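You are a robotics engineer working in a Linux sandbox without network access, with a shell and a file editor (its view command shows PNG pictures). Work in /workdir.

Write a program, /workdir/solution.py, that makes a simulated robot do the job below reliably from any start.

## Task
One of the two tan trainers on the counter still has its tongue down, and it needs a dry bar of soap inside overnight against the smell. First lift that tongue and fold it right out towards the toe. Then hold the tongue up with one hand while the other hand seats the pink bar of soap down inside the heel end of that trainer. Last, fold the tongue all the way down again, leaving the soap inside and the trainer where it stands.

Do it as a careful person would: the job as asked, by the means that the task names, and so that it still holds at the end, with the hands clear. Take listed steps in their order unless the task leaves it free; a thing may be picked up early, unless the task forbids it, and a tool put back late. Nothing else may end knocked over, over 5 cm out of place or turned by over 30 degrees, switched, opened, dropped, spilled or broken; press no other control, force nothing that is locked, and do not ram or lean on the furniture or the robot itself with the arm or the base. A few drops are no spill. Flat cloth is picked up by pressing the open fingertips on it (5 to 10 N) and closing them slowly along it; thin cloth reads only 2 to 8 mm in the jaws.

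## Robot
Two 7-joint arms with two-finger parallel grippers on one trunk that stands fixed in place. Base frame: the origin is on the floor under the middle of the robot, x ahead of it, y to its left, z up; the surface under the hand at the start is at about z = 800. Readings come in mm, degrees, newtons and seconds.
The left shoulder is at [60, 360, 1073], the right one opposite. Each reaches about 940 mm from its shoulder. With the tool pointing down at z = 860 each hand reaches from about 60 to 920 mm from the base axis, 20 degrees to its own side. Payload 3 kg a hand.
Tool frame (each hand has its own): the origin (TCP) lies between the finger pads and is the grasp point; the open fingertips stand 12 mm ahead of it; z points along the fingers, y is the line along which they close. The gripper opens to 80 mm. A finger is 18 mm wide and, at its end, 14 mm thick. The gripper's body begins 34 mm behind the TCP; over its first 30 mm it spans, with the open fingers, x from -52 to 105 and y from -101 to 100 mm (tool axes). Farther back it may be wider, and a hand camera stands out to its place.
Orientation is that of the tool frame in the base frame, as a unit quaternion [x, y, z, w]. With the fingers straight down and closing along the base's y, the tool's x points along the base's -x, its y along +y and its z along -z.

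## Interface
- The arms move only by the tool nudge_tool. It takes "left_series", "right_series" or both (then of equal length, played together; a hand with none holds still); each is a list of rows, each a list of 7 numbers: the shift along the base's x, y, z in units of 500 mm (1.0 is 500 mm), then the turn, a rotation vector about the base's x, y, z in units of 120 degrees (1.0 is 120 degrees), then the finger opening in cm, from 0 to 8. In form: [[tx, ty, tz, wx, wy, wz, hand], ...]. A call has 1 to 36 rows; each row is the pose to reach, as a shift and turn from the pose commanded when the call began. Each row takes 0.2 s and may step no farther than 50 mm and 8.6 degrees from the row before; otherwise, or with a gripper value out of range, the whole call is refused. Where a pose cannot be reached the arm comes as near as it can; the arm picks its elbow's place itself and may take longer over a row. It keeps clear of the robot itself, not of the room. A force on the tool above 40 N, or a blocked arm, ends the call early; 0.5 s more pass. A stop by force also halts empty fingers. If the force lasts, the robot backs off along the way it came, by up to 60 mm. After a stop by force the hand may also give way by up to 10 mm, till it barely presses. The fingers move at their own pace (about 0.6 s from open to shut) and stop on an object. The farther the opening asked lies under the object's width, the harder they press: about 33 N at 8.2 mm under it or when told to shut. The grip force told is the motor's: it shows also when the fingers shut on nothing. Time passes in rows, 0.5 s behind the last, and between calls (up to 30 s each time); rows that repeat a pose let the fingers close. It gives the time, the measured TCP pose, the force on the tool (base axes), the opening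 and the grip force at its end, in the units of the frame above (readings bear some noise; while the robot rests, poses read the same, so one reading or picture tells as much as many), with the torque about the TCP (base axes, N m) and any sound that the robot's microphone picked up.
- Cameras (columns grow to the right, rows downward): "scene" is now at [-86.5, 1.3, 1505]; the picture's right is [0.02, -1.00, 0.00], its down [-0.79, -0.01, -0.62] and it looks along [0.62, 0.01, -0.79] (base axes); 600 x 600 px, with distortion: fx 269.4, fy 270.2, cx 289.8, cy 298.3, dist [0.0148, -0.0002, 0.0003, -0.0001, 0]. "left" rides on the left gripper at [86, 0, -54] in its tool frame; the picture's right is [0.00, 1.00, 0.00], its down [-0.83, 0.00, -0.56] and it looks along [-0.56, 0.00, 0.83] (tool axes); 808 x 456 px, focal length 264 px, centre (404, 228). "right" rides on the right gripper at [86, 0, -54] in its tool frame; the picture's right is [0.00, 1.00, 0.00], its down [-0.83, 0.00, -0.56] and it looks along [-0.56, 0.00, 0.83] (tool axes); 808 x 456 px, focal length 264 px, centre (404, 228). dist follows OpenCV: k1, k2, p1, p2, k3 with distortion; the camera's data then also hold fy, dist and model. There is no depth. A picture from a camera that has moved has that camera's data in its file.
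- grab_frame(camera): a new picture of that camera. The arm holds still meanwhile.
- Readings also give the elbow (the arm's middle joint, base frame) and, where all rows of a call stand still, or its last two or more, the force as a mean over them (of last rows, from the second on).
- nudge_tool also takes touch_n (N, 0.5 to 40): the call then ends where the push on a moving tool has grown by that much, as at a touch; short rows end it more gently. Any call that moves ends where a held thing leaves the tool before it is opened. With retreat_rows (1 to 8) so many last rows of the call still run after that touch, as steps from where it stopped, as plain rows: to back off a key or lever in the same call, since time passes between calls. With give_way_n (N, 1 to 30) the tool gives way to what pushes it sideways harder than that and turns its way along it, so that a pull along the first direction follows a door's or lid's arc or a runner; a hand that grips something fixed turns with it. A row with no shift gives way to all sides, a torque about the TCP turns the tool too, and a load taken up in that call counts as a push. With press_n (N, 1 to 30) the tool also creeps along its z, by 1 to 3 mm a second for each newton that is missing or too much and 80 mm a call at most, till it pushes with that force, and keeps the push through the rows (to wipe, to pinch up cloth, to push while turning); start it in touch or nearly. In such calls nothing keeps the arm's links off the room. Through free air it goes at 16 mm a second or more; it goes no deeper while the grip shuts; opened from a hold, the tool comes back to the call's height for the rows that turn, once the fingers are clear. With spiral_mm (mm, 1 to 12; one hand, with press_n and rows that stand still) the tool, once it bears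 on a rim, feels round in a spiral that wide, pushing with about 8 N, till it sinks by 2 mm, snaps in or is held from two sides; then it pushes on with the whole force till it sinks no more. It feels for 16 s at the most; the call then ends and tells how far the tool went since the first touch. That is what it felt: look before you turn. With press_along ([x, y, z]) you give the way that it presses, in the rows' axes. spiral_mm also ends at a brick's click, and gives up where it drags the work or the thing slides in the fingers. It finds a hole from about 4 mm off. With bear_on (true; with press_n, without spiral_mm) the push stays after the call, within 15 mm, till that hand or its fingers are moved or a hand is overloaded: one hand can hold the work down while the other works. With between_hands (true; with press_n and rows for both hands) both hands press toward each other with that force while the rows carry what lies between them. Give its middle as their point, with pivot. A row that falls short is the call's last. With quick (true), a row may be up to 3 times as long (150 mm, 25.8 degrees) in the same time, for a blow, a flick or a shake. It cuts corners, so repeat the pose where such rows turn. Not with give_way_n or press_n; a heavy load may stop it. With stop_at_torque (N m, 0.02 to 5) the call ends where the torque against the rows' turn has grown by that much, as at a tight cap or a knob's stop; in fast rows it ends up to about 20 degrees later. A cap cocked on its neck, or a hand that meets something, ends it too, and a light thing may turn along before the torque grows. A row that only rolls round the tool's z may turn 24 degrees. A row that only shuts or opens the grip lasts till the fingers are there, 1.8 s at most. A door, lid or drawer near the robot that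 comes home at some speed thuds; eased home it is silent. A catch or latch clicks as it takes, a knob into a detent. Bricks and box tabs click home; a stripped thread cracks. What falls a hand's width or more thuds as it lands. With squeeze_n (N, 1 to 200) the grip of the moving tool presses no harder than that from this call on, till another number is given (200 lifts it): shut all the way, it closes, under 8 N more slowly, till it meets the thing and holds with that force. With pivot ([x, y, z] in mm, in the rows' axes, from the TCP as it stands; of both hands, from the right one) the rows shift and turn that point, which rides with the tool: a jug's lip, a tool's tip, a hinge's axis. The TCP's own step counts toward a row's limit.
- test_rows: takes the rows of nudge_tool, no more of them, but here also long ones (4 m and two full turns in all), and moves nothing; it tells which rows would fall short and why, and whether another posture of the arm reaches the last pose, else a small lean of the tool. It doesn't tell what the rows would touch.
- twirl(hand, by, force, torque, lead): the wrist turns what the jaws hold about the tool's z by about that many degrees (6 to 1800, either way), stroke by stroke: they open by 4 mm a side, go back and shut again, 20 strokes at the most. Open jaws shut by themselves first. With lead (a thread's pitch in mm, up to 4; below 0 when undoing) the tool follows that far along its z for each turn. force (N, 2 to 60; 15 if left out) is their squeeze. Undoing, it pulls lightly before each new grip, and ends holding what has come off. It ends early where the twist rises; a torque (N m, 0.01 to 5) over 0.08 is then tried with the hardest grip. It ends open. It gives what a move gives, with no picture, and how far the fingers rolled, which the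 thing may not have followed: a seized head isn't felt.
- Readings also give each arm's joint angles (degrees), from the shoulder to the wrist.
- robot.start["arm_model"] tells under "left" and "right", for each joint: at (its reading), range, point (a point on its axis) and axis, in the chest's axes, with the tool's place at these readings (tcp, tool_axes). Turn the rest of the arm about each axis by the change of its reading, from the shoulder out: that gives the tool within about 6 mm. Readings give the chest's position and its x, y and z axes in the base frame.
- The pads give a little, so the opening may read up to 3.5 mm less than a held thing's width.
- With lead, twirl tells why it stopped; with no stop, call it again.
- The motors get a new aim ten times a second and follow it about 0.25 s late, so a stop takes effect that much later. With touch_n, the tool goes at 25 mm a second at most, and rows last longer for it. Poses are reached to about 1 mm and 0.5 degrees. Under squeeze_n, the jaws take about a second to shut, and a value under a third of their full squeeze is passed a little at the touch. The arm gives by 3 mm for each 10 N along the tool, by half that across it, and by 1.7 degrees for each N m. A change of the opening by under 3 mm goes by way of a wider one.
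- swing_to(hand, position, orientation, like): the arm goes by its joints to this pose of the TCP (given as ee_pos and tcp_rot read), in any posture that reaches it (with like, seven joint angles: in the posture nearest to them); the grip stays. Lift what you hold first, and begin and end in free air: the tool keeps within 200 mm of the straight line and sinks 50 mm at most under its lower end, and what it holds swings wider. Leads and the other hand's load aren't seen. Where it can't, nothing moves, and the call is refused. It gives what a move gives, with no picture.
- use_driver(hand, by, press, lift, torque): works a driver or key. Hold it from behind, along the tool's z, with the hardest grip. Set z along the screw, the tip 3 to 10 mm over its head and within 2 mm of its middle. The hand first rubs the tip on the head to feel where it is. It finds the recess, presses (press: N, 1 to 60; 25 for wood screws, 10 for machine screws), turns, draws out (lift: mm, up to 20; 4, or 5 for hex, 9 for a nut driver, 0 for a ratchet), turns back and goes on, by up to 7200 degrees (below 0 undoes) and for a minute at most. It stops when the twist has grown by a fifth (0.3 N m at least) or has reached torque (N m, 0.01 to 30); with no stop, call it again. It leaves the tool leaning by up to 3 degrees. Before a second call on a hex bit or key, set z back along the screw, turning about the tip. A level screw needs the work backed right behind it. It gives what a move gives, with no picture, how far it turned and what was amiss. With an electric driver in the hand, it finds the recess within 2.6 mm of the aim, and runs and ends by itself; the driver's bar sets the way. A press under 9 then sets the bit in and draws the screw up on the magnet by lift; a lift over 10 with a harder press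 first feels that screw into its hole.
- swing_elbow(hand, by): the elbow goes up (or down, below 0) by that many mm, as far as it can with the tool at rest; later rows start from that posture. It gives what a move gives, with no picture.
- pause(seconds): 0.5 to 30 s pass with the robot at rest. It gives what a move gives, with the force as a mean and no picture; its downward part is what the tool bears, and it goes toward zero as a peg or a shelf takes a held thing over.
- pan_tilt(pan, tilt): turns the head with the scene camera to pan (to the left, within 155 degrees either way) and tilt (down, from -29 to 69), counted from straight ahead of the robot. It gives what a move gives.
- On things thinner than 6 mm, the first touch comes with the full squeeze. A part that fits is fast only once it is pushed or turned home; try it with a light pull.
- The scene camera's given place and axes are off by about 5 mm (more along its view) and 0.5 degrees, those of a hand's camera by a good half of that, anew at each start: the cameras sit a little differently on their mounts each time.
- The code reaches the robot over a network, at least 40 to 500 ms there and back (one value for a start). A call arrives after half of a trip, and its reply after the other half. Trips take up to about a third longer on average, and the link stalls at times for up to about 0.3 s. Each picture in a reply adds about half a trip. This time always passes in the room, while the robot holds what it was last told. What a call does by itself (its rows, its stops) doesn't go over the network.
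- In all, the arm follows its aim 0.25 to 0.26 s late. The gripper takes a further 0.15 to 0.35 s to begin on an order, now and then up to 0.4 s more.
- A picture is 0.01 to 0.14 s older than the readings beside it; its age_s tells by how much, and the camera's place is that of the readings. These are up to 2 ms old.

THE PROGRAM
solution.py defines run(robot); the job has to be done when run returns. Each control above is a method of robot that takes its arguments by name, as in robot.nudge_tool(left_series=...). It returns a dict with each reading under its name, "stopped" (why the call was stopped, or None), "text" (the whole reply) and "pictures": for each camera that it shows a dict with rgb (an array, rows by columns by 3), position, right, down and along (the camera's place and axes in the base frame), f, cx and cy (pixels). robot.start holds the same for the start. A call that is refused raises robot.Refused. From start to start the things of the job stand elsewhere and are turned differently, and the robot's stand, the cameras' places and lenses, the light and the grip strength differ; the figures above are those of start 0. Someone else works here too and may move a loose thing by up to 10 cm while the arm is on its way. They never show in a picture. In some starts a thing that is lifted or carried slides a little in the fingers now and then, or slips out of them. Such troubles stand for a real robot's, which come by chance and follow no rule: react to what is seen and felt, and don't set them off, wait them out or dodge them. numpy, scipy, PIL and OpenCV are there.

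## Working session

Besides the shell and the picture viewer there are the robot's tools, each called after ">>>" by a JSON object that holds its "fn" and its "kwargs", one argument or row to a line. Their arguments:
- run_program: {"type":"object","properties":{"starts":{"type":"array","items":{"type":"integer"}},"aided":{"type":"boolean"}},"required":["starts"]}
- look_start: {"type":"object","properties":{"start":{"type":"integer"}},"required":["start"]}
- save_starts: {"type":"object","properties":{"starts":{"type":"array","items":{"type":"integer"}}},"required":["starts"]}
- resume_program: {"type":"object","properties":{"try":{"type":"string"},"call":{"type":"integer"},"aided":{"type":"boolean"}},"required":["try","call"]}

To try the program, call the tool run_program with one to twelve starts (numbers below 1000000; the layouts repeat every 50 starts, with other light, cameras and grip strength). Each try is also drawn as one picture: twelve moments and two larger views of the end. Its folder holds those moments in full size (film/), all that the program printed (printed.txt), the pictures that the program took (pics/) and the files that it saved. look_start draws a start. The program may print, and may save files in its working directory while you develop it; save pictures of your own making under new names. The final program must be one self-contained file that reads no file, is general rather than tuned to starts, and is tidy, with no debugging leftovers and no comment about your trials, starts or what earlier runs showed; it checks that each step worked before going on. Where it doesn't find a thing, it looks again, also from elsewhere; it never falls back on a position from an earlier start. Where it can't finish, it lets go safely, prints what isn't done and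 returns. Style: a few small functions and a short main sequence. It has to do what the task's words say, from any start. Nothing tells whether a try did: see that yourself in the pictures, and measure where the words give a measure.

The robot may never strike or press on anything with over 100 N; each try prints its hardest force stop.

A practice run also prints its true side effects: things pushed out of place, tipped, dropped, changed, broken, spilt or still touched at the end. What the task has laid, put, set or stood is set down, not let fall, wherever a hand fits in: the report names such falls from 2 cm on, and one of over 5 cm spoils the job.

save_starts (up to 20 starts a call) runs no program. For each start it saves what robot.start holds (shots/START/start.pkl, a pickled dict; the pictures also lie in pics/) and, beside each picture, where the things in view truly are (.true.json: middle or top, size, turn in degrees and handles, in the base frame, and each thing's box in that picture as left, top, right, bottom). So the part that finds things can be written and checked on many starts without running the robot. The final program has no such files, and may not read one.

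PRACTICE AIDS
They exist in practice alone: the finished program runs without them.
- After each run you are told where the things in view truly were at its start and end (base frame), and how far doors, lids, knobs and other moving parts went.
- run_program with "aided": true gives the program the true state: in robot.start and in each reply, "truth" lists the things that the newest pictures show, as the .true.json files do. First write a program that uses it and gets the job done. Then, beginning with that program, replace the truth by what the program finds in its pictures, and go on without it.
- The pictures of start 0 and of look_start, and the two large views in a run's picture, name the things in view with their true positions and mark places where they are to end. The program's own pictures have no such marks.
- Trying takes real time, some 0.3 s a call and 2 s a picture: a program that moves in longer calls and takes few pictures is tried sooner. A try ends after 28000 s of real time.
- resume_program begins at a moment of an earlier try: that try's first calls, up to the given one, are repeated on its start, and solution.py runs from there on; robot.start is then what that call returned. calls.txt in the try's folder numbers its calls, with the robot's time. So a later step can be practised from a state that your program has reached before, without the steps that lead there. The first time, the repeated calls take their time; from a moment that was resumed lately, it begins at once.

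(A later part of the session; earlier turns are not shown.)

View /tmp/last.png

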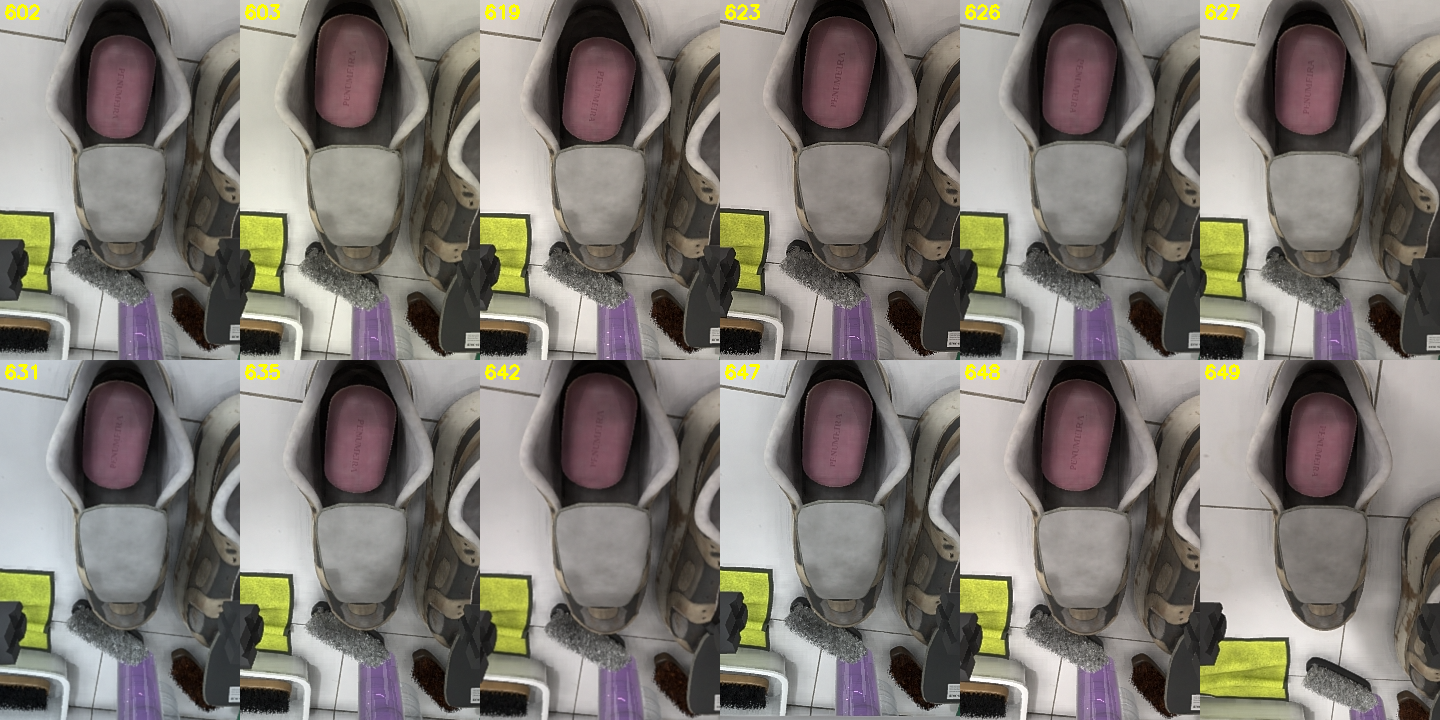

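View /workdir/runs/061_start647/film.png

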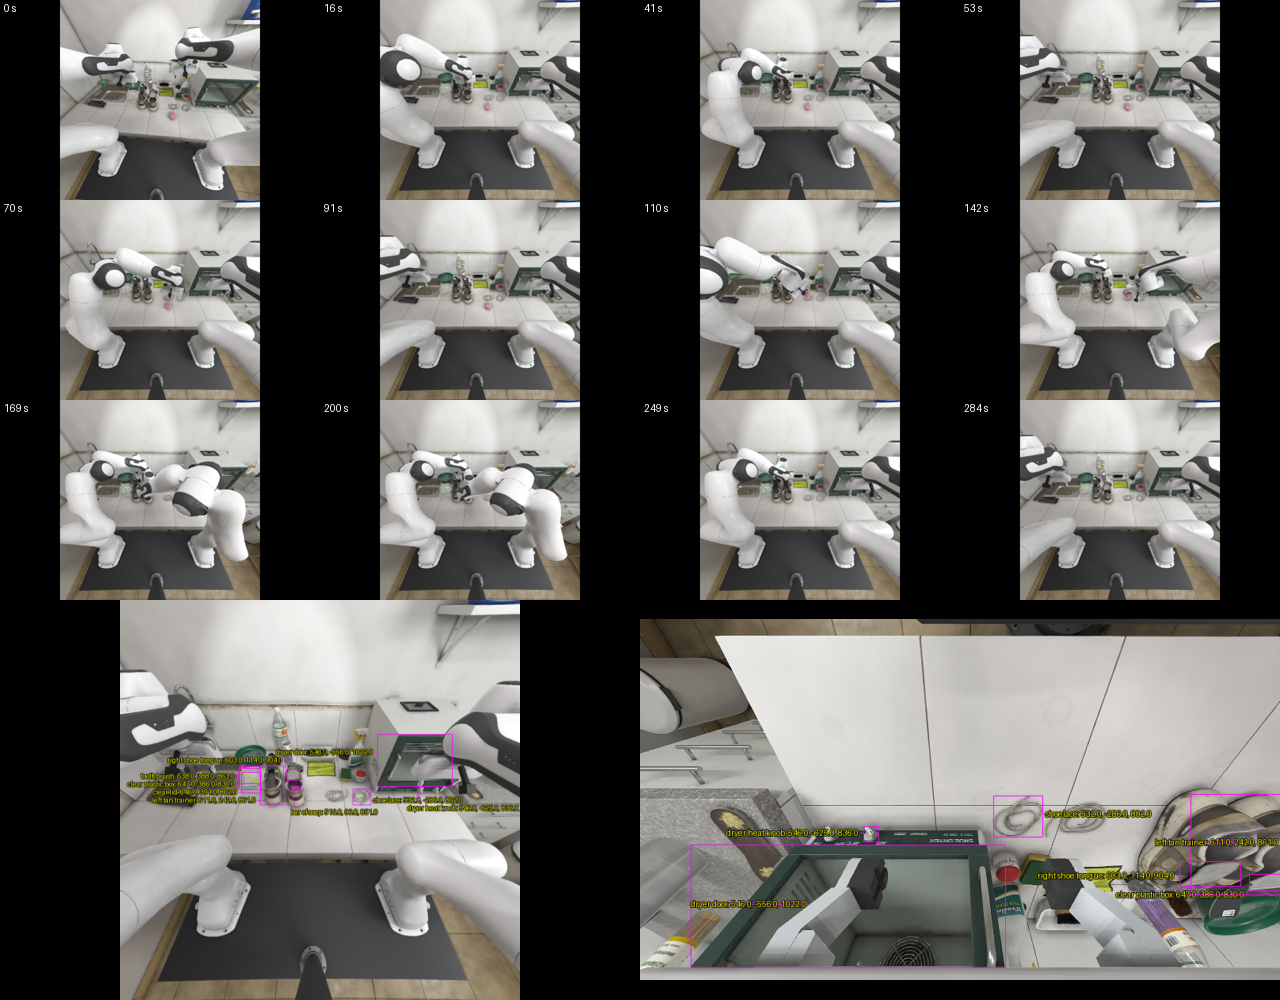

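>>> {"fn": "run_program", "kwargs": {
  "starts": [700,704,708,714,716,720,724,728,733,737,741,745]
}}

```text
start 700: the program ran to its end; ended at 904 s after 531 calls; force stops 0; side effects: bar of soap was let fall 2 cm into its place; picture: runs/062_start700/film.png
truly, at the start (base frame, mm): right shoe tongue middle [652.0, 64.0, 904.0], turned to -0.0 degrees (shut 0.0, open 160.0); bar of soap middle [370.0, -86.0, 815.0], turned -7.0 degrees; inside of the right trainer top [645.0, 61.0, 836.0], turned 8.0 degrees; tile cleaner bottle trigger middle [847.0, -306.0, 1025.0], turned to -0.0 degrees (shut 0.0, open 20.0); toothbrush middle [688.0, 338.0, 863.0], turned 51.0 degrees; shoelace middle [583.0, -191.0, 802.0]; dial middle [720.0, -350.0, 848.0], turned to 0.0 degrees (shut 0.0, open 355.0); shoelace middle [582.0, -336.0, 802.0]; left tan trainer middle [661.0, 192.0, 861.0], turned 10.0 degrees; dryer door middle [596.0, -606.0, 1022.0], turned to 0.0 degrees (shut 0.0, open 115.0); clear plastic box middle [697.0, 336.0, 830.0], turned -78.0 degrees; kitchen timer middle [720.0, -350.0, 817.0], turned -100.0 degrees; sponge middle [750.0, -265.0, 816.0]; left shoe tongue middle [786.0, 214.0, 892.0], turned to 159.7 degrees (shut 0.0, open 160.0); clear lid middle [696.0, 341.0, 802.0], turned -78.0 degrees; tile cleaner bottle middle [860.0, -340.0, 935.0], turned -70.0 degrees
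truly, at the end (base frame, mm): right shoe tongue middle [651.0, 69.0, 904.0], turned to -0.0 degrees (shut 0.0, open 160.0); bar of soap middle [569.0, 52.0, 851.0], turned -166.0 degrees; inside of the right trainer top [644.0, 65.0, 836.0], turned 9.0 degrees; dryer door middle [596.0, -606.0, 1022.0], turned to 0.0 degrees (shut 0.0, open 115.0); toothbrush middle [688.0, 338.0, 863.0], turned 51.0 degrees; shoelace middle [582.0, -336.0, 802.0]
truly, parts that move: right shoe tongue turns from 0 (shut) to 160 (open) degrees: -0 at the start, -0 to 159.8 on the way, -0 at the end; tile cleaner bottle trigger turns from 0 (shut) to 20 (open) degrees: -0 at the start, -0 to -0 on the way, -0 at the end; dial turns from 0 (shut) to 355 (open) degrees: 0 at the start, 0 to 0 on the way, 0 at the end; dryer door turns from 0 (shut) to 115 (open) degrees: 0 at the start, 0 to 0 on the way, 0 at the end; left shoe tongue turns from 0 (shut) to 160 (open) degrees: 159.7 at the start, 159.7 to 159.7 on the way, 159.7 at the end
Looking at the soap again: the right hand has lost its grip on the soap.
Looking at the soap again: stopped in row 15 (left hand): the held thing left the tool; the commanded pose is now the measured one.
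Looking at the soap again: stopped in row 12 (left hand): the held thing left the tool; the commanded pose is now the measured one.
Looking at the soap again: stopped in row 8 (left hand): the held thing left the tool; the commanded pose is now the measured one.
Looking at the soap again: stopped in row 15 (left hand): the held thing left the tool; the commanded pose is now the measured one.
Looking at the soap again: stopped in row 11 (left hand): the held thing left the tool; the commanded pose is now the measured one.
Looking at the soap again: stopped in row 7 (left hand): the held thing left the tool; the commanded pose is now the measured one.
Looking at the soap again: stopped in row 15 (left hand): the held thing left the tool; the commanded pose is now the measured one.
Looking at the soap again: stopped in row 7 (left hand): the held thing left the tool; the commanded pose is now the measured one.
Looking at the soap again: stopped in row 1 (left hand): the held thing left the tool; the commanded pose is now the measured one.
Done: the soap lies in the heel and the tongue is down.

start 704: the program ran to its end; ended at 279 s after 153 calls; force stops 0; side effects: none; picture: runs/062_start704/film.png
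truly, at the start (base frame, mm): right shoe tongue middle [602.0, 114.0, 904.0], turned to -0.0 degrees (shut 0.0, open 160.0); bar of soap middle [334.0, -31.0, 815.0], turned -32.0 degrees; inside of the right trainer top [595.0, 111.0, 836.0], turned 8.0 degrees; left shoe tongue middle [736.0, 264.0, 892.0], turned to 159.7 degrees (shut 0.0, open 160.0); toothbrush middle [638.0, 388.0, 863.0], turned 51.0 degrees; left tan trainer middle [611.0, 242.0, 861.0], turned 10.0 degrees; bottle cap middle [854.0, 176.0, 1028.0], turned -140.0 degrees; clear plastic box middle [647.0, 386.0, 830.0], turned -78.0 degrees; clear lid middle [646.0, 391.0, 802.0], turned -78.0 degrees; right tan trainer middle [594.0, 113.0, 861.0], turned 8.0 degrees; tile cleaner bottle trigger middle [797.0, -256.0, 1025.0], turned to -0.0 degrees (shut 0.0, open 20.0); bottle cap middle [942.0, 217.0, 1118.0], turned -125.0 degrees; shoe soap bottle middle [854.0, 176.0, 916.0], turned -140.0 degrees; soft white brush middle [782.0, 122.0, 818.0], turned -122.0 degrees; big water bottle middle [942.0, 217.0, 961.0], turned -125.0 degrees; horsehair brush middle [864.0, 273.0, 819.0], turned -137.0 degrees
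truly, at the end (base frame, mm): right shoe tongue middle [603.0, 114.0, 904.0], turned to -0.0 degrees (shut 0.0, open 160.0); bar of soap middle [523.0, 103.0, 851.0], turned 0.0 degrees; inside of the right trainer top [596.0, 110.0, 836.0], turned 7.0 degrees; dryer door middle [546.0, -556.0, 1022.0], turned to 0.0 degrees (shut 0.0, open 115.0); toothbrush middle [638.0, 388.0, 863.0], turned 51.0 degrees; clear plastic box middle [647.0, 386.0, 830.0], turned -78.0 degrees; left tan trainer middle [611.0, 242.0, 861.0], turned 10.0 degrees; shoelace middle [532.0, -286.0, 802.0]; clear lid middle [646.0, 391.0, 802.0], turned -78.0 degrees; dryer heat knob middle [546.0, -625.0, 836.0], turned to 0.0 degrees (shut 0.0, open 90.0)
truly, parts that move: right shoe tongue turns from 0 (shut) to 160 (open) degrees: -0 at the start, -0 to 159.6 on the way, -0 at the end; left shoe tongue turns from 0 (shut) to 160 (open) degrees: 159.7 at the start, 159.7 to 159.7 on the way, 159.7 at the end; tile cleaner bottle trigger turns from 0 (shut) to 20 (open) degrees: -0 at the start, -0 to -0 on the way, -0 at the end; dial turns from 0 (shut) to 355 (open) degrees: 0 at the start, 0 to 0 on the way, 0 at the end; dryer door turns from 0 (shut) to 115 (open) degrees: 0 at the start, 0 to 0 on the way, 0 at the end; dryer heat knob turns from 0 (shut) to 90 (open) degrees: 0 at the start, 0 to 0 on the way, 0 at the end
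Done: the soap lies in the heel and the tongue is down.

start 708: the program ran to its end; ended at 262 s after 155 calls; force stops 0; side effects: none; picture: runs/062_start708/film.png
truly, at the start (base frame, mm): right shoe tongue middle [652.0, 64.0, 904.0], turned to -0.0 degrees (shut 0.0, open 160.0); bar of soap middle [450.0, -211.0, 815.0], turned -104.0 degrees; inside of the right trainer top [645.0, 61.0, 836.0], turned 8.0 degrees; left tan trainer middle [661.0, 192.0, 861.0], turned 10.0 degrees; toothbrush middle [688.0, 338.0, 863.0], turned 51.0 degrees; left shoe tongue middle [786.0, 214.0, 892.0], turned to 159.7 degrees (shut 0.0, open 160.0); right tan trainer middle [644.0, 63.0, 861.0], turned 8.0 degrees; clear plastic box middle [697.0, 336.0, 830.0], turned -78.0 degrees; clear lid middle [696.0, 341.0, 802.0], turned -78.0 degrees; tile cleaner bottle trigger middle [847.0, -306.0, 1025.0], turned to -0.0 degrees (shut 0.0, open 20.0); bottle cap middle [904.0, 126.0, 1028.0], turned -140.0 degrees; shoelace middle [583.0, -191.0, 802.0]; shoe soap bottle middle [904.0, 126.0, 916.0], turned -140.0 degrees; dial middle [720.0, -350.0, 848.0], turned to 0.0 degrees (shut 0.0, open 355.0); shoelace middle [582.0, -336.0, 802.0]; soft white brush middle [832.0, 72.0, 818.0], turned -122.0 degrees
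truly, at the end (base frame, mm): right shoe tongue middle [650.0, 65.0, 904.0], turned to -0.0 degrees (shut 0.0, open 160.0); bar of soap middle [563.0, 43.0, 851.0], turned -178.0 degrees; inside of the right trainer top [643.0, 61.0, 836.0], turned 10.0 degrees; dryer door middle [596.0, -606.0, 1022.0], turned to 0.0 degrees (shut 0.0, open 115.0); toothbrush middle [688.0, 338.0, 863.0], turned 51.0 degrees; shoelace middle [582.0, -336.0, 802.0]
truly, parts that move: right shoe tongue turns from 0 (shut) to 160 (open) degrees: -0 at the start, -0 to 158.7 on the way, -0 at the end; left shoe tongue turns from 0 (shut) to 160 (open) degrees: 159.7 at the start, 159.7 to 159.7 on the way, 159.7 at the end; tile cleaner bottle trigger turns from 0 (shut) to 20 (open) degrees: -0 at the start, -0 to -0 on the way, -0 at the end; dial turns from 0 (shut) to 355 (open) degrees: 0 at the start, 0 to 0 on the way, 0 at the end; dryer door turns from 0 (shut) to 115 (open) degrees: 0 at the start, 0 to 0 on the way, 0 at the end
Done: the soap lies in the heel and the tongue is down.

start 714: the program ran to its end; ended at 261 s after 156 calls; force stops 0; side effects: none; picture: runs/062_start714/film.png
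truly, at the start (base frame, mm): right shoe tongue middle [702.0, 64.0, 904.0], turned to -0.0 degrees (shut 0.0, open 160.0); bar of soap middle [444.0, -172.0, 815.0], turned 135.0 degrees; inside of the right trainer top [695.0, 61.0, 836.0], turned 8.0 degrees; tile cleaner bottle trigger middle [897.0, -306.0, 1025.0], turned to -0.0 degrees (shut 0.0, open 20.0); toothbrush middle [738.0, 338.0, 863.0], turned 51.0 degrees; dial middle [770.0, -350.0, 848.0], turned to 0.0 degrees (shut 0.0, open 355.0); shoelace middle [633.0, -191.0, 802.0]; left tan trainer middle [711.0, 192.0, 861.0], turned 10.0 degrees; dryer door middle [646.0, -606.0, 1022.0], turned to 0.0 degrees (shut 0.0, open 115.0); left shoe tongue middle [836.0, 214.0, 892.0], turned to 159.7 degrees (shut 0.0, open 160.0); shoelace middle [632.0, -336.0, 802.0]; clear plastic box middle [747.0, 336.0, 830.0], turned -78.0 degrees; sponge middle [800.0, -265.0, 816.0]; kitchen timer middle [770.0, -350.0, 817.0], turned -100.0 degrees; tile cleaner bottle middle [910.0, -340.0, 935.0], turned -70.0 degrees; clear lid middle [746.0, 341.0, 802.0], turned -78.0 degrees
truly, at the end (base frame, mm): right shoe tongue middle [701.0, 63.0, 904.0], turned to -0.0 degrees (shut 0.0, open 160.0); bar of soap middle [612.0, 44.0, 851.0], turned 180.0 degrees; inside of the right trainer top [694.0, 60.0, 836.0], turned 9.0 degrees; dryer door middle [646.0, -606.0, 1022.0], turned to 0.0 degrees (shut 0.0, open 115.0)
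truly, parts that move: right shoe tongue turns from 0 (shut) to 160 (open) degrees: -0 at the start, -0 to 157.4 on the way, -0 at the end; tile cleaner bottle trigger turns from 0 (shut) to 20 (open) degrees: -0 at the start, -0 to -0 on the way, -0 at the end; dial turns from 0 (shut) to 355 (open) degrees: 0 at the start, 0 to 0 on the way, 0 at the end; dryer door turns from 0 (shut) to 115 (open) degrees: 0 at the start, 0 to 0 on the way, 0 at the end; left shoe tongue turns from 0 (shut) to 160 (open) degrees: 159.7 at the start, 159.7 to 159.7 on the way, 159.7 at the end
Done: the soap lies in the heel and the tongue is down.

start 716: the program ran to its end; ended at 301 s after 159 calls; force stops 0; side effects: none; picture: runs/062_start716/film.png
truly, at the start (base frame, mm): right shoe tongue middle [702.0, 65.0, 904.0], turned to -0.0 degrees (shut 0.0, open 160.0); bar of soap middle [433.0, -129.0, 815.0], turned -6.0 degrees; inside of the right trainer top [695.0, 61.0, 836.0], turned 8.0 degrees; toothbrush middle [738.0, 338.0, 863.0], turned 51.0 degrees; tile cleaner bottle trigger middle [897.0, -306.0, 1025.0], turned to -0.0 degrees (shut 0.0, open 20.0); left tan trainer middle [711.0, 192.0, 861.0], turned 10.0 degrees; left shoe tongue middle [836.0, 214.0, 892.0], turned to 159.7 degrees (shut 0.0, open 160.0); clear plastic box middle [747.0, 337.0, 830.0], turned -78.0 degrees; clear lid middle [746.0, 341.0, 802.0], turned -78.0 degrees; dryer door middle [646.0, -606.0, 1022.0], turned to 0.0 degrees (shut 0.0, open 115.0); bottle cap middle [954.0, 126.0, 1028.0], turned -140.0 degrees; right tan trainer middle [694.0, 63.0, 861.0], turned 8.0 degrees; dial middle [770.0, -350.0, 848.0], turned to 0.0 degrees (shut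 0.0, open 355.0); spray head middle [869.0, 633.0, 1105.0], turned to 0.0 degrees (shut -25.0, open 30.0); shoelace middle [632.0, -335.0, 802.0]; shoelace middle [633.0, -191.0, 802.0]
truly, at the end (base frame, mm): right shoe tongue middle [703.0, 65.0, 904.0], turned to -0.0 degrees (shut 0.0, open 160.0); bar of soap middle [624.0, 51.0, 850.0], turned -1.0 degrees; inside of the right trainer top [696.0, 61.0, 836.0], turned 8.0 degrees; dryer door middle [646.0, -606.0, 1022.0], turned to 0.0 degrees (shut 0.0, open 115.0)
truly, parts that move: right shoe tongue turns from 0 (shut) to 160 (open) degrees: -0 at the start, -0 to 159.3 on the way, -0 at the end; tile cleaner bottle trigger turns from 0 (shut) to 20 (open) degrees: -0 at the start, -0 to -0 on the way, -0 at the end; left shoe tongue turns from 0 (shut) to 160 (open) degrees: 159.7 at the start, 159.7 to 159.7 on the way, 159.7 at the end; dryer door turns from 0 (shut) to 115 (open) degrees: 0 at the start, 0 to 0 on the way, 0 at the end; dial turns from 0 (shut) to 355 (open) degrees: 0 at the start, 0 to 0 on the way, 0 at the end; spray head turns from -25 (shut) to 30 (open) degrees: 0 at the start, 0 to 0 on the way, 0 at the end
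Done: the soap lies in the heel and the tongue is down.

start 720: the program ran to its end; ended at 1929 s after 1559 calls; force stops 0; side effects: soap bar tipped; picture: runs/062_start720/film.png
truly, at the start (base frame, mm): right shoe tongue middle [702.0, 65.0, 904.0], turned to -0.0 degrees (shut 0.0, open 160.0); bar of soap middle [489.0, -174.0, 815.0], turned 7.0 degrees; inside of the right trainer top [695.0, 61.0, 836.0], turned 8.0 degrees; shoelace middle [633.0, -191.0, 802.0]; left tan trainer middle [711.0, 192.0, 861.0], turned 10.0 degrees; shoelace middle [632.0, -335.0, 802.0]; right tan trainer middle [694.0, 63.0, 861.0], turned 8.0 degrees; toothbrush middle [738.0, 338.0, 863.0], turned 51.0 degrees; left shoe tongue middle [836.0, 214.0, 892.0], turned to 159.7 degrees (shut 0.0, open 160.0); clear plastic box middle [747.0, 337.0, 830.0], turned -78.0 degrees; dial middle [770.0, -350.0, 848.0], turned to 0.0 degrees (shut 0.0, open 355.0); dryer door middle [646.0, -606.0, 1022.0], turned to 0.0 degrees (shut 0.0, open 115.0)
truly, at the end (base frame, mm): right shoe tongue middle [826.0, 84.0, 892.0], turned to 160.0 degrees (shut 0.0, open 160.0); bar of soap middle [477.0, -17.0, 815.0], turned 4.0 degrees; inside of the right trainer top [702.0, 59.0, 836.0], turned 10.0 degrees; dryer door middle [646.0, -606.0, 1022.0], turned to 0.0 degrees (shut 0.0, open 115.0)
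truly, parts that move: right shoe tongue turns from 0 (shut) to 160 (open) degrees: -0 at the start, -0 to 160 on the way, 160 at the end; left shoe tongue turns from 0 (shut) to 160 (open) degrees: 159.7 at the start, 159.7 to 159.7 on the way, 159.7 at the end; dial turns from 0 (shut) to 355 (open) degrees: 0 at the start, 0 to 0 on the way, 0 at the end; dryer door turns from 0 (shut) to 115 (open) degrees: 0 at the start, 0 to 0 on the way, 0 at the end; tile cleaner bottle trigger turns from 0 (shut) to 20 (open) degrees: -0 at the start, -0 to -0 on the way, -0 at the end
Looking at the soap again: stopped in row 12 (right hand): the held thing left the tool; the commanded pose is now the measured one.
Looking at the soap again: the soap cannot be picked up.
Looking at the soap again: the soap cannot be picked up.
Looking at the soap again: the soap cannot be picked up.
Looking at the soap again: the soap cannot be picked up.
Looking at the soap again: the soap cannot be picked up.
Looking at the soap again: the soap cannot be picked up.
Looking at the soap again: the soap cannot be picked up.
Looking at the soap again: the soap cannot be picked up.
Looking at the soap again: the soap cannot be picked up.
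Looking at the soap again: the soap cannot be picked up.
Looking at the soap again: the soap cannot be picked up.
Looking at the soap again: the soap cannot be picked up.
Looking at the soap again: the soap cannot be picked up.
Looking at the soap again: the soap cannot be picked up.
Looking at the soap again: the soap cannot be picked up.
Not done: seating the soap in the heel; folding the tongue down over the soap (the soap does not get into the heel).

start 724: the program ran to its end; ended at 286 s after 159 calls; force stops 1, the hardest at 40 N; side effects: none; picture: runs/062_start724/film.png
truly, at the start (base frame, mm): right shoe tongue middle [652.0, 114.0, 904.0], turned to -0.0 degrees (shut 0.0, open 160.0); bar of soap middle [387.0, -88.0, 815.0], turned -60.0 degrees; inside of the right trainer top [645.0, 111.0, 836.0], turned 8.0 degrees; shoelace middle [583.0, -141.0, 802.0]; tile cleaner bottle trigger middle [847.0, -256.0, 1025.0], turned to -0.0 degrees (shut 0.0, open 20.0); shoelace middle [582.0, -286.0, 802.0]; dial middle [720.0, -300.0, 848.0], turned to 0.0 degrees (shut 0.0, open 355.0); left tan trainer middle [661.0, 242.0, 861.0], turned 10.0 degrees; toothbrush middle [688.0, 388.0, 863.0], turned 51.0 degrees; left shoe tongue middle [786.0, 264.0, 892.0], turned to 159.7 degrees (shut 0.0, open 160.0); sponge middle [750.0, -215.0, 816.0]; right tan trainer middle [644.0, 113.0, 861.0], turned 8.0 degrees; kitchen timer middle [720.0, -300.0, 817.0], turned -100.0 degrees; bottle cap middle [904.0, 176.0, 1028.0], turned -140.0 degrees; clear plastic box middle [697.0, 386.0, 830.0], turned -78.0 degrees; tile cleaner bottle middle [860.0, -290.0, 935.0], turned -70.0 degrees
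truly, at the end (base frame, mm): right shoe tongue middle [652.0, 117.0, 904.0], turned to -0.0 degrees (shut 0.0, open 160.0); bar of soap middle [571.0, 102.0, 851.0], turned 3.0 degrees; inside of the right trainer top [645.0, 113.0, 836.0], turned 10.0 degrees; dryer door middle [596.0, -556.0, 1022.0], turned to 0.0 degrees (shut 0.0, open 115.0); toothbrush middle [688.0, 388.0, 863.0], turned 51.0 degrees; left tan trainer middle [661.0, 242.0, 861.0], turned 10.0 degrees
truly, parts that move: right shoe tongue turns from 0 (shut) to 160 (open) degrees: -0 at the start, -0 to 159.5 on the way, -0 at the end; tile cleaner bottle trigger turns from 0 (shut) to 20 (open) degrees: -0 at the start, -0 to -0 on the way, -0 at the end; dial turns from 0 (shut) to 355 (open) degrees: 0 at the start, 0 to 0 on the way, 0 at the end; left shoe tongue turns from 0 (shut) to 160 (open) degrees: 159.7 at the start, 159.7 to 159.7 on the way, 159.7 at the end; dryer door turns from 0 (shut) to 115 (open) degrees: 0 at the start, 0 to 0 on the way, 0 at the end
Done: the soap lies in the heel and the tongue is down.

start 728: the program ran to its end; ended at 324 s after 191 calls; force stops 0; side effects: none; picture: runs/062_start728/film.png
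truly, at the start (base frame, mm): right shoe tongue middle [652.0, 114.0, 904.0], turned to -0.0 degrees (shut 0.0, open 160.0); bar of soap middle [374.0, -14.0, 815.0], turned 20.0 degrees; inside of the right trainer top [645.0, 111.0, 836.0], turned 8.0 degrees; tile cleaner bottle trigger middle [847.0, -256.0, 1025.0], turned to -0.0 degrees (shut 0.0, open 20.0); dial middle [720.0, -300.0, 848.0], turned to 0.0 degrees (shut 0.0, open 355.0); shoelace middle [583.0, -141.0, 802.0]; sponge middle [750.0, -215.0, 816.0]; tile cleaner bottle middle [860.0, -290.0, 935.0], turned -70.0 degrees; kitchen timer middle [720.0, -300.0, 817.0], turned -100.0 degrees; shoelace middle [582.0, -286.0, 802.0]; yellow-green cloth middle [832.0, -58.0, 806.0]; right tan trainer middle [644.0, 113.0, 861.0], turned 8.0 degrees; left tan trainer middle [661.0, 242.0, 861.0], turned 10.0 degrees; dryer door middle [596.0, -556.0, 1022.0], turned to 0.0 degrees (shut 0.0, open 115.0); bottle cap middle [904.0, 176.0, 1028.0], turned -140.0 degrees; toothbrush middle [688.0, 388.0, 863.0], turned 51.0 degrees
truly, at the end (base frame, mm): right shoe tongue middle [650.0, 113.0, 904.0], turned to -0.0 degrees (shut 0.0, open 160.0); bar of soap middle [572.0, 98.0, 850.0], turned -1.0 degrees; inside of the right trainer top [644.0, 110.0, 836.0], turned 10.0 degrees; dryer door middle [596.0, -556.0, 1022.0], turned to 0.0 degrees (shut 0.0, open 115.0); toothbrush middle [688.0, 388.0, 863.0], turned 51.0 degrees; left tan trainer middle [661.0, 242.0, 861.0], turned 10.0 degrees
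truly, parts that move: right shoe tongue turns from 0 (shut) to 160 (open) degrees: -0 at the start, -0 to 159.9 on the way, -0 at the end; tile cleaner bottle trigger turns from 0 (shut) to 20 (open) degrees: -0 at the start, -0 to -0 on the way, -0 at the end; dial turns from 0 (shut) to 355 (open) degrees: 0 at the start, 0 to 0 on the way, 0 at the end; dryer door turns from 0 (shut) to 115 (open) degrees: 0 at the start, 0 to 0 on the way, 0 at the end; left shoe tongue turns from 0 (shut) to 160 (open) degrees: 159.7 at the start, 159.7 to 159.7 on the way, 159.7 at the end
Looking at the soap again: stopped in row 7 (left hand): the held thing left the tool; the commanded pose is now the measured one.
Done: the soap lies in the heel and the tongue is down.

start 733: the program ran to its end; ended at 254 s after 157 calls; force stops 0; side effects: none; picture: runs/062_start733/film.png
truly, at the start (base frame, mm): right shoe tongue middle [602.0, 114.0, 904.0], turned to -0.0 degrees (shut 0.0, open 160.0); bar of soap middle [401.0, -72.0, 815.0], turned 112.0 degrees; inside of the right trainer top [595.0, 111.0, 836.0], turned 8.0 degrees; tile cleaner bottle trigger middle [797.0, -256.0, 1025.0], turned to -0.0 degrees (shut 0.0, open 20.0); toothbrush middle [638.0, 388.0, 863.0], turned 51.0 degrees; tile cleaner bottle middle [810.0, -290.0, 935.0], turned -70.0 degrees; dial middle [670.0, -300.0, 848.0], turned to 0.0 degrees (shut 0.0, open 355.0); sponge middle [700.0, -215.0, 816.0]; left shoe tongue middle [736.0, 264.0, 892.0], turned to 159.7 degrees (shut 0.0, open 160.0); kitchen timer middle [670.0, -300.0, 817.0], turned -100.0 degrees; clear plastic box middle [647.0, 386.0, 830.0], turned -78.0 degrees; left tan trainer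 middle [611.0, 242.0, 861.0], turned 10.0 degrees; spray switch middle [749.0, 687.0, 1125.0], turned to -0.0 degrees (shut 0.0, open 22.0); dryer door middle [546.0, -556.0, 1022.0], turned to 0.0 degrees (shut 0.0, open 115.0); shoelace middle [533.0, -141.0, 802.0]; clear lid middle [646.0, 391.0, 802.0], turned -78.0 degrees
truly, at the end (base frame, mm): right shoe tongue middle [602.0, 113.0, 904.0], turned to -0.0 degrees (shut 0.0, open 160.0); bar of soap middle [516.0, 96.0, 851.0], turned 178.0 degrees; inside of the right trainer top [595.0, 109.0, 836.0], turned 8.0 degrees; dryer door middle [546.0, -556.0, 1022.0], turned to 0.0 degrees (shut 0.0, open 115.0); toothbrush middle [638.0, 388.0, 863.0], turned 51.0 degrees; clear plastic box middle [647.0, 386.0, 830.0], turned -78.0 degrees; left tan trainer middle [611.0, 242.0, 861.0], turned 10.0 degrees; shoelace middle [532.0, -286.0, 802.0]; clear lid middle [646.0, 391.0, 802.0], turned -78.0 degrees; dryer heat knob middle [546.0, -625.0, 836.0], turned to 0.0 degrees (shut 0.0, open 90.0)
truly, parts that move: right shoe tongue turns from 0 (shut) to 160 (open) degrees: -0 at the start, -0 to 159.5 on the way, -0 at the end; tile cleaner bottle trigger turns from 0 (shut) to 20 (open) degrees: -0 at the start, -0 to -0 on the way, -0 at the end; dial turns from 0 (shut) to 355 (open) degrees: 0 at the start, 0 to 0 on the way, 0 at the end; left shoe tongue turns from 0 (shut) to 160 (open) degrees: 159.7 at the start, 159.7 to 159.7 on the way, 159.7 at the end; spray switch turns from 0 (shut) to 22 (open) degrees: -0 at the start, -0 to -0 on the way, -0 at the end; dryer door turns from 0 (shut) to 115 (open) degrees: 0 at the start, 0 to 0 on the way, 0 at the end; dryer heat knob turns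 from 0 (shut) to 90 (open) degrees: 0 at the start, 0 to 0 on the way, 0 at the end
Done: the soap lies in the heel and the tongue is down.

start 737: the program ran to its end; ended at 266 s after 155 calls; force stops 0; side effects: none; picture: runs/062_start737/film.png
truly, at the start (base frame, mm): right shoe tongue middle [602.0, 65.0, 904.0], turned to -0.0 degrees (shut 0.0, open 160.0); bar of soap middle [378.0, -142.0, 815.0], turned -57.0 degrees; inside of the right trainer top [595.0, 61.0, 836.0], turned 8.0 degrees; tile cleaner bottle trigger middle [797.0, -306.0, 1025.0], turned to -0.0 degrees (shut 0.0, open 20.0); left shoe tongue middle [736.0, 214.0, 892.0], turned to 159.7 degrees (shut 0.0, open 160.0); bottle cap middle [854.0, 126.0, 1028.0], turned -140.0 degrees; toothbrush middle [638.0, 338.0, 863.0], turned 51.0 degrees; shoelace middle [533.0, -191.0, 802.0]; left tan trainer middle [611.0, 192.0, 861.0], turned 10.0 degrees; dial middle [670.0, -350.0, 848.0], turned to 0.0 degrees (shut 0.0, open 355.0); shoelace middle [532.0, -335.0, 802.0]; clear plastic box middle [647.0, 337.0, 830.0], turned -78.0 degrees; sponge middle [700.0, -265.0, 816.0]; bottle cap middle [942.0, 167.0, 1118.0], turned -125.0 degrees; kitchen timer middle [670.0, -350.0, 817.0], turned -100.0 degrees; right tan trainer middle [594.0, 63.0, 861.0], turned 8.0 degrees
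truly, at the end (base frame, mm): right shoe tongue middle [600.0, 66.0, 904.0], turned to -0.0 degrees (shut 0.0, open 160.0); bar of soap middle [524.0, 53.0, 850.0], turned 3.0 degrees; inside of the right trainer top [594.0, 62.0, 836.0], turned 9.0 degrees; dryer door middle [546.0, -606.0, 1022.0], turned to 0.0 degrees (shut 0.0, open 115.0); toothbrush middle [638.0, 338.0, 863.0], turned 51.0 degrees; shoelace middle [532.0, -335.0, 802.0]; clear plastic box middle [647.0, 337.0, 830.0], turned -78.0 degrees; clear lid middle [646.0, 341.0, 802.0], turned -78.0 degrees; left tan trainer middle [611.0, 192.0, 861.0], turned 10.0 degrees
truly, parts that move: right shoe tongue turns from 0 (shut) to 160 (open) degrees: -0 at the start, -0 to 159.7 on the way, -0 at the end; tile cleaner bottle trigger turns from 0 (shut) to 20 (open) degrees: -0 at the start, -0 to -0 on the way, -0 at the end; left shoe tongue turns from 0 (shut) to 160 (open) degrees: 159.7 at the start, 159.7 to 159.7 on the way, 159.7 at the end; dial turns from 0 (shut) to 355 (open) degrees: 0 at the start, 0 to 0 on the way, 0 at the end; dryer door turns from 0 (shut) to 115 (open) degrees: 0 at the start, 0 to 0 on the way, 0 at the end
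Done: the soap lies in the heel and the tongue is down.

start 741: the program ran to its end; ended at 260 s after 152 calls; force stops 0; side effects: none; picture: runs/062_start741/film.png
truly, at the start (base frame, mm): right shoe tongue middle [602.0, 14.0, 904.0], turned to -0.0 degrees (shut 0.0, open 160.0); bar of soap middle [396.0, -212.0, 815.0], turned 159.0 degrees; inside of the right trainer top [595.0, 11.0, 836.0], turned 8.0 degrees; bottle cap middle [854.0, 76.0, 1028.0], turned -140.0 degrees; left shoe tongue middle [736.0, 164.0, 892.0], turned to 159.7 degrees (shut 0.0, open 160.0); tile cleaner bottle trigger middle [797.0, -356.0, 1025.0], turned to -0.0 degrees (shut 0.0, open 20.0); toothbrush middle [638.0, 288.0, 863.0], turned 51.0 degrees; shoelace middle [533.0, -241.0, 802.0]; bottle cap middle [942.0, 117.0, 1118.0], turned -125.0 degrees; clear plastic box middle [647.0, 286.0, 830.0], turned -78.0 degrees; left tan trainer middle [611.0, 142.0, 861.0], turned 10.0 degrees; dial middle [670.0, -400.0, 848.0], turned to 0.0 degrees (shut 0.0, open 355.0); shoelace middle [532.0, -386.0, 802.0]; sponge middle [700.0, -315.0, 816.0]; clear lid middle [646.0, 291.0, 802.0], turned -78.0 degrees; spray head middle [769.0, 583.0, 1105.0], turned to 0.0 degrees (shut -25.0, open 30.0)
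truly, at the end (base frame, mm): right shoe tongue middle [600.0, 15.0, 904.0], turned to -0.0 degrees (shut 0.0, open 160.0); bar of soap middle [515.0, -2.0, 851.0], turned -179.0 degrees; inside of the right trainer top [594.0, 12.0, 836.0], turned 8.0 degrees; dryer door middle [545.0, -656.0, 1022.0], turned to 0.0 degrees (shut 0.0, open 115.0); toothbrush middle [638.0, 288.0, 863.0], turned 51.0 degrees; shoelace middle [532.0, -386.0, 802.0]; dark grey rag middle [489.0, 665.0, 807.0]; spray head middle [769.0, 583.0, 1105.0], turned to 0.0 degrees (shut -25.0, open 30.0); clear plastic box middle [647.0, 286.0, 830.0], turned -78.0 degrees; shoelace middle [533.0, -241.0, 802.0]; clear lid middle [646.0, 291.0, 802.0], turned -78.0 degrees
truly, parts that move: right shoe tongue turns from 0 (shut) to 160 (open) degrees: -0 at the start, -0 to 157.7 on the way, -0 at the end; left shoe tongue turns from 0 (shut) to 160 (open) degrees: 159.7 at the start, 159.7 to 159.7 on the way, 159.7 at the end; tile cleaner bottle trigger turns from 0 (shut) to 20 (open) degrees: -0 at the start, -0 to -0 on the way, -0 at the end; dial turns from 0 (shut) to 355 (open) degrees: 0 at the start, 0 to 0 on the way, 0 at the end; spray head turns from -25 (shut) to 30 (open) degrees: 0 at the start, 0 to 0 on the way, 0 at the end; dryer door turns from 0 (shut) to 115 (open) degrees: 0 at the start, 0 to 0 on the way, 0 at the end
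Done: the soap lies in the heel and the tongue is down.

start 745: the program ran to its end; ended at 308 s after 157 calls; force stops 1, the hardest at 40 N; side effects: none; picture: runs/062_start745/film.png
truly, at the start (base frame, mm): right shoe tongue middle [602.0, 64.0, 904.0], turned to -0.0 degrees (shut 0.0, open 160.0); bar of soap middle [362.0, -136.0, 815.0], turned 69.0 degrees; inside of the right trainer top [595.0, 61.0, 836.0], turned 8.0 degrees; tile cleaner bottle trigger middle [797.0, -306.0, 1025.0], turned to -0.0 degrees (shut 0.0, open 20.0); toothbrush middle [638.0, 338.0, 863.0], turned 51.0 degrees; left tan trainer middle [611.0, 192.0, 861.0], turned 10.0 degrees; left shoe tongue middle [736.0, 214.0, 892.0], turned to 159.7 degrees (shut 0.0, open 160.0); clear plastic box middle [647.0, 336.0, 830.0], turned -78.0 degrees; dial middle [670.0, -350.0, 848.0], turned to 0.0 degrees (shut 0.0, open 355.0); right tan trainer middle [594.0, 63.0, 861.0], turned 8.0 degrees; clear lid middle [646.0, 341.0, 802.0], turned -78.0 degrees; shoelace middle [533.0, -191.0, 802.0]; dryer door middle [546.0, -606.0, 1022.0], turned to 0.0 degrees (shut 0.0, open 115.0); tile cleaner bottle middle [810.0, -340.0, 935.0], turned -70.0 degrees; sponge middle [700.0, -265.0, 816.0]; shoelace middle [532.0, -336.0, 802.0]
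truly, at the end (base frame, mm): right shoe tongue middle [601.0, 62.0, 904.0], turned to -0.0 degrees (shut 0.0, open 160.0); bar of soap middle [525.0, 47.0, 850.0], turned -1.0 degrees; inside of the right trainer top [594.0, 59.0, 836.0], turned 8.0 degrees; dryer door middle [546.0, -606.0, 1022.0], turned to 0.0 degrees (shut 0.0, open 115.0); toothbrush middle [638.0, 338.0, 863.0], turned 51.0 degrees; shoelace middle [532.0, -336.0, 802.0]; clear plastic box middle [647.0, 336.0, 830.0], turned -78.0 degrees; clear lid middle [646.0, 341.0, 802.0], turned -78.0 degrees; left tan trainer middle [611.0, 192.0, 861.0], turned 10.0 degrees
truly, parts that move: right shoe tongue turns from 0 (shut) to 160 (open) degrees: -0 at the start, -0 to 159.7 on the way, -0 at the end; tile cleaner bottle trigger turns from 0 (shut) to 20 (open) degrees: -0 at the start, -0 to -0 on the way, -0 at the end; left shoe tongue turns from 0 (shut) to 160 (open) degrees: 159.7 at the start, 159.7 to 159.7 on the way, 159.7 at the end; dial turns from 0 (shut) to 355 (open) degrees: 0 at the start, 0 to 0 on the way, 0 at the end; dryer door turns from 0 (shut) to 115 (open) degrees: 0 at the start, 0 to 0 on the way, 0 at the end
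Done: the soap lies in the heel and the tongue is down.
```

```bash
cd /workdir; ls runs/062_start720 | head; ls runs/062_start720/pics | wc -l; sed -n 85,175p runs/062_start720/calls.txt | cut -c1-200; cat dev/pics.py
```

```text
calls.txt
film
film.png
pics
printed.txt
solution.py
476
85 147.0 s nudge_tool
86 148.3 s swing_elbow
87 151.9 s nudge_tool
88 152.9 s swing_elbow
89 154.1 s pan_tilt
90 154.2 s grab_frame
91 154.8 s test_rows
92 158.7 s nudge_tool
93 158.9 s grab_frame
94 159.5 s test_rows
95 160.8 s nudge_tool
96 161.9 s pause
97 163.9 s nudge_tool
98 165.1 s pause
99 166.2 s nudge_tool
100 167.3 s pause
101 168.2 s nudge_tool
102 169.9 s pause
103 171.2 s nudge_tool
104 171.3 s grab_frame
105 171.9 s test_rows
106 173.4 s nudge_tool
107 173.6 s grab_frame
108 174.3 s test_rows
109 175.6 s nudge_tool
110 176.8 s pause
111 178.6 s nudge_tool
112 179.8 s pause
113 181.0 s nudge_tool
114 182.1 s pause
115 183.0 s nudge_tool
116 184.7 s pause
117 185.9 s nudge_tool
118 186.1 s grab_frame
119 186.7 s test_rows
120 188.2 s nudge_tool
121 188.4 s grab_frame
122 189.0 s test_rows
123 190.3 s nudge_tool
124 191.4 s pause
125 193.6 s nudge_tool
126 194.8 s pause
127 195.6 s nudge_tool
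128 197.3 s pause
129 199.3 s nudge_tool
130 199.5 s grab_frame
131 200.1 s test_rows
132 201.6 s nudge_tool
133 201.8 s grab_frame
134 202.4 s test_rows
135 203.7 s nudge_tool
136 204.8 s pause
137 206.7 s nudge_tool
138 207.8 s pause
139 209.0 s nudge_tool
140 210.1 s pause
141 211.2 s nudge_tool
142 212.8 s pause
143 214.1 s nudge_tool
144 214.3 s grab_frame
145 214.8 s test_rows
146 216.3 s nudge_tool
147 216.4 s grab_frame
148 217.1 s test_rows
149 218.5 s nudge_tool
150 219.7 s pause
151 222.3 s nudge_tool
152 223.5 s pause
153 224.7 s nudge_tool
154 225.9 s pause
155 226.7 s nudge_tool
156 228.4 s pause
157 229.9 s nudge_tool
158 230.0 s grab_frame
159 230.7 s test_rows
160 232.1 s nudge_tool
161 232.3 s grab_frame
162 233.0 s test_rows
163 234.3 s nudge_tool
164 235.4 s pause
165 237.5 s nudge_tool
166 238.6 s pause
167 239.9 s nudge_tool
168 241.0 s pause
169 241.9 s nudge_tool
170 243.6 s pause
171 244.8 s nudge_tool
172 245.0 s grab_frame
173 246.6 s pause
174 247.8 s nudge_tool
175 248.8 s swing_elbow
import sys,json,glob,numpy as np
from PIL import Image
exec(''.join(open(f'/workdir/src/{n}.py').read() for n in ('a_geometry','b_vision','c_hand','d_tongue','e_soap')))
np.set_printoptions(suppress=True,precision=0)
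def load(p):
    d=json.load(open(p[:-4]+'.json')); d['rgb']=np.array(Image.open(p).convert('RGB')); return d
def sheet(run,names,out='/tmp/sheet.png',cols=3,w=420):
    T=[]
    for n in names:
        p=glob.glob(f'/workdir/runs/{run}/pics/{n}*.png')[0]; d=load(p); im=d['rgb']
        if 'scene' in p: im=im[170:330,230:514]
        im=cv2.resize(im,(w,w*456//808),interpolation=cv2.INTER_CUBIC); cv2.putText(im,p.split('/')[-1][:-4],(3,14),0,.5,(255,255,0)); T.append(im)
    while len(T)%cols: T.append(T[0]*0)
    Image.fromarray(np.vstack([np.hstack(T[i:i+cols]) for i in range(0,len(T),cols)])).save(out)
def soaps(run):
    for p in sorted(glob.glob(f'/workdir/runs/{run}/pics/*.png')):
        P=Picture(load(p)); o=pink_outline(P)
        if o is None: continue
        s=soap_on_counter(P); print(p.split('/')[-1][:-4], s and (s.place[:2].round().tolist(),round(s.yaw)), end='; ')
```

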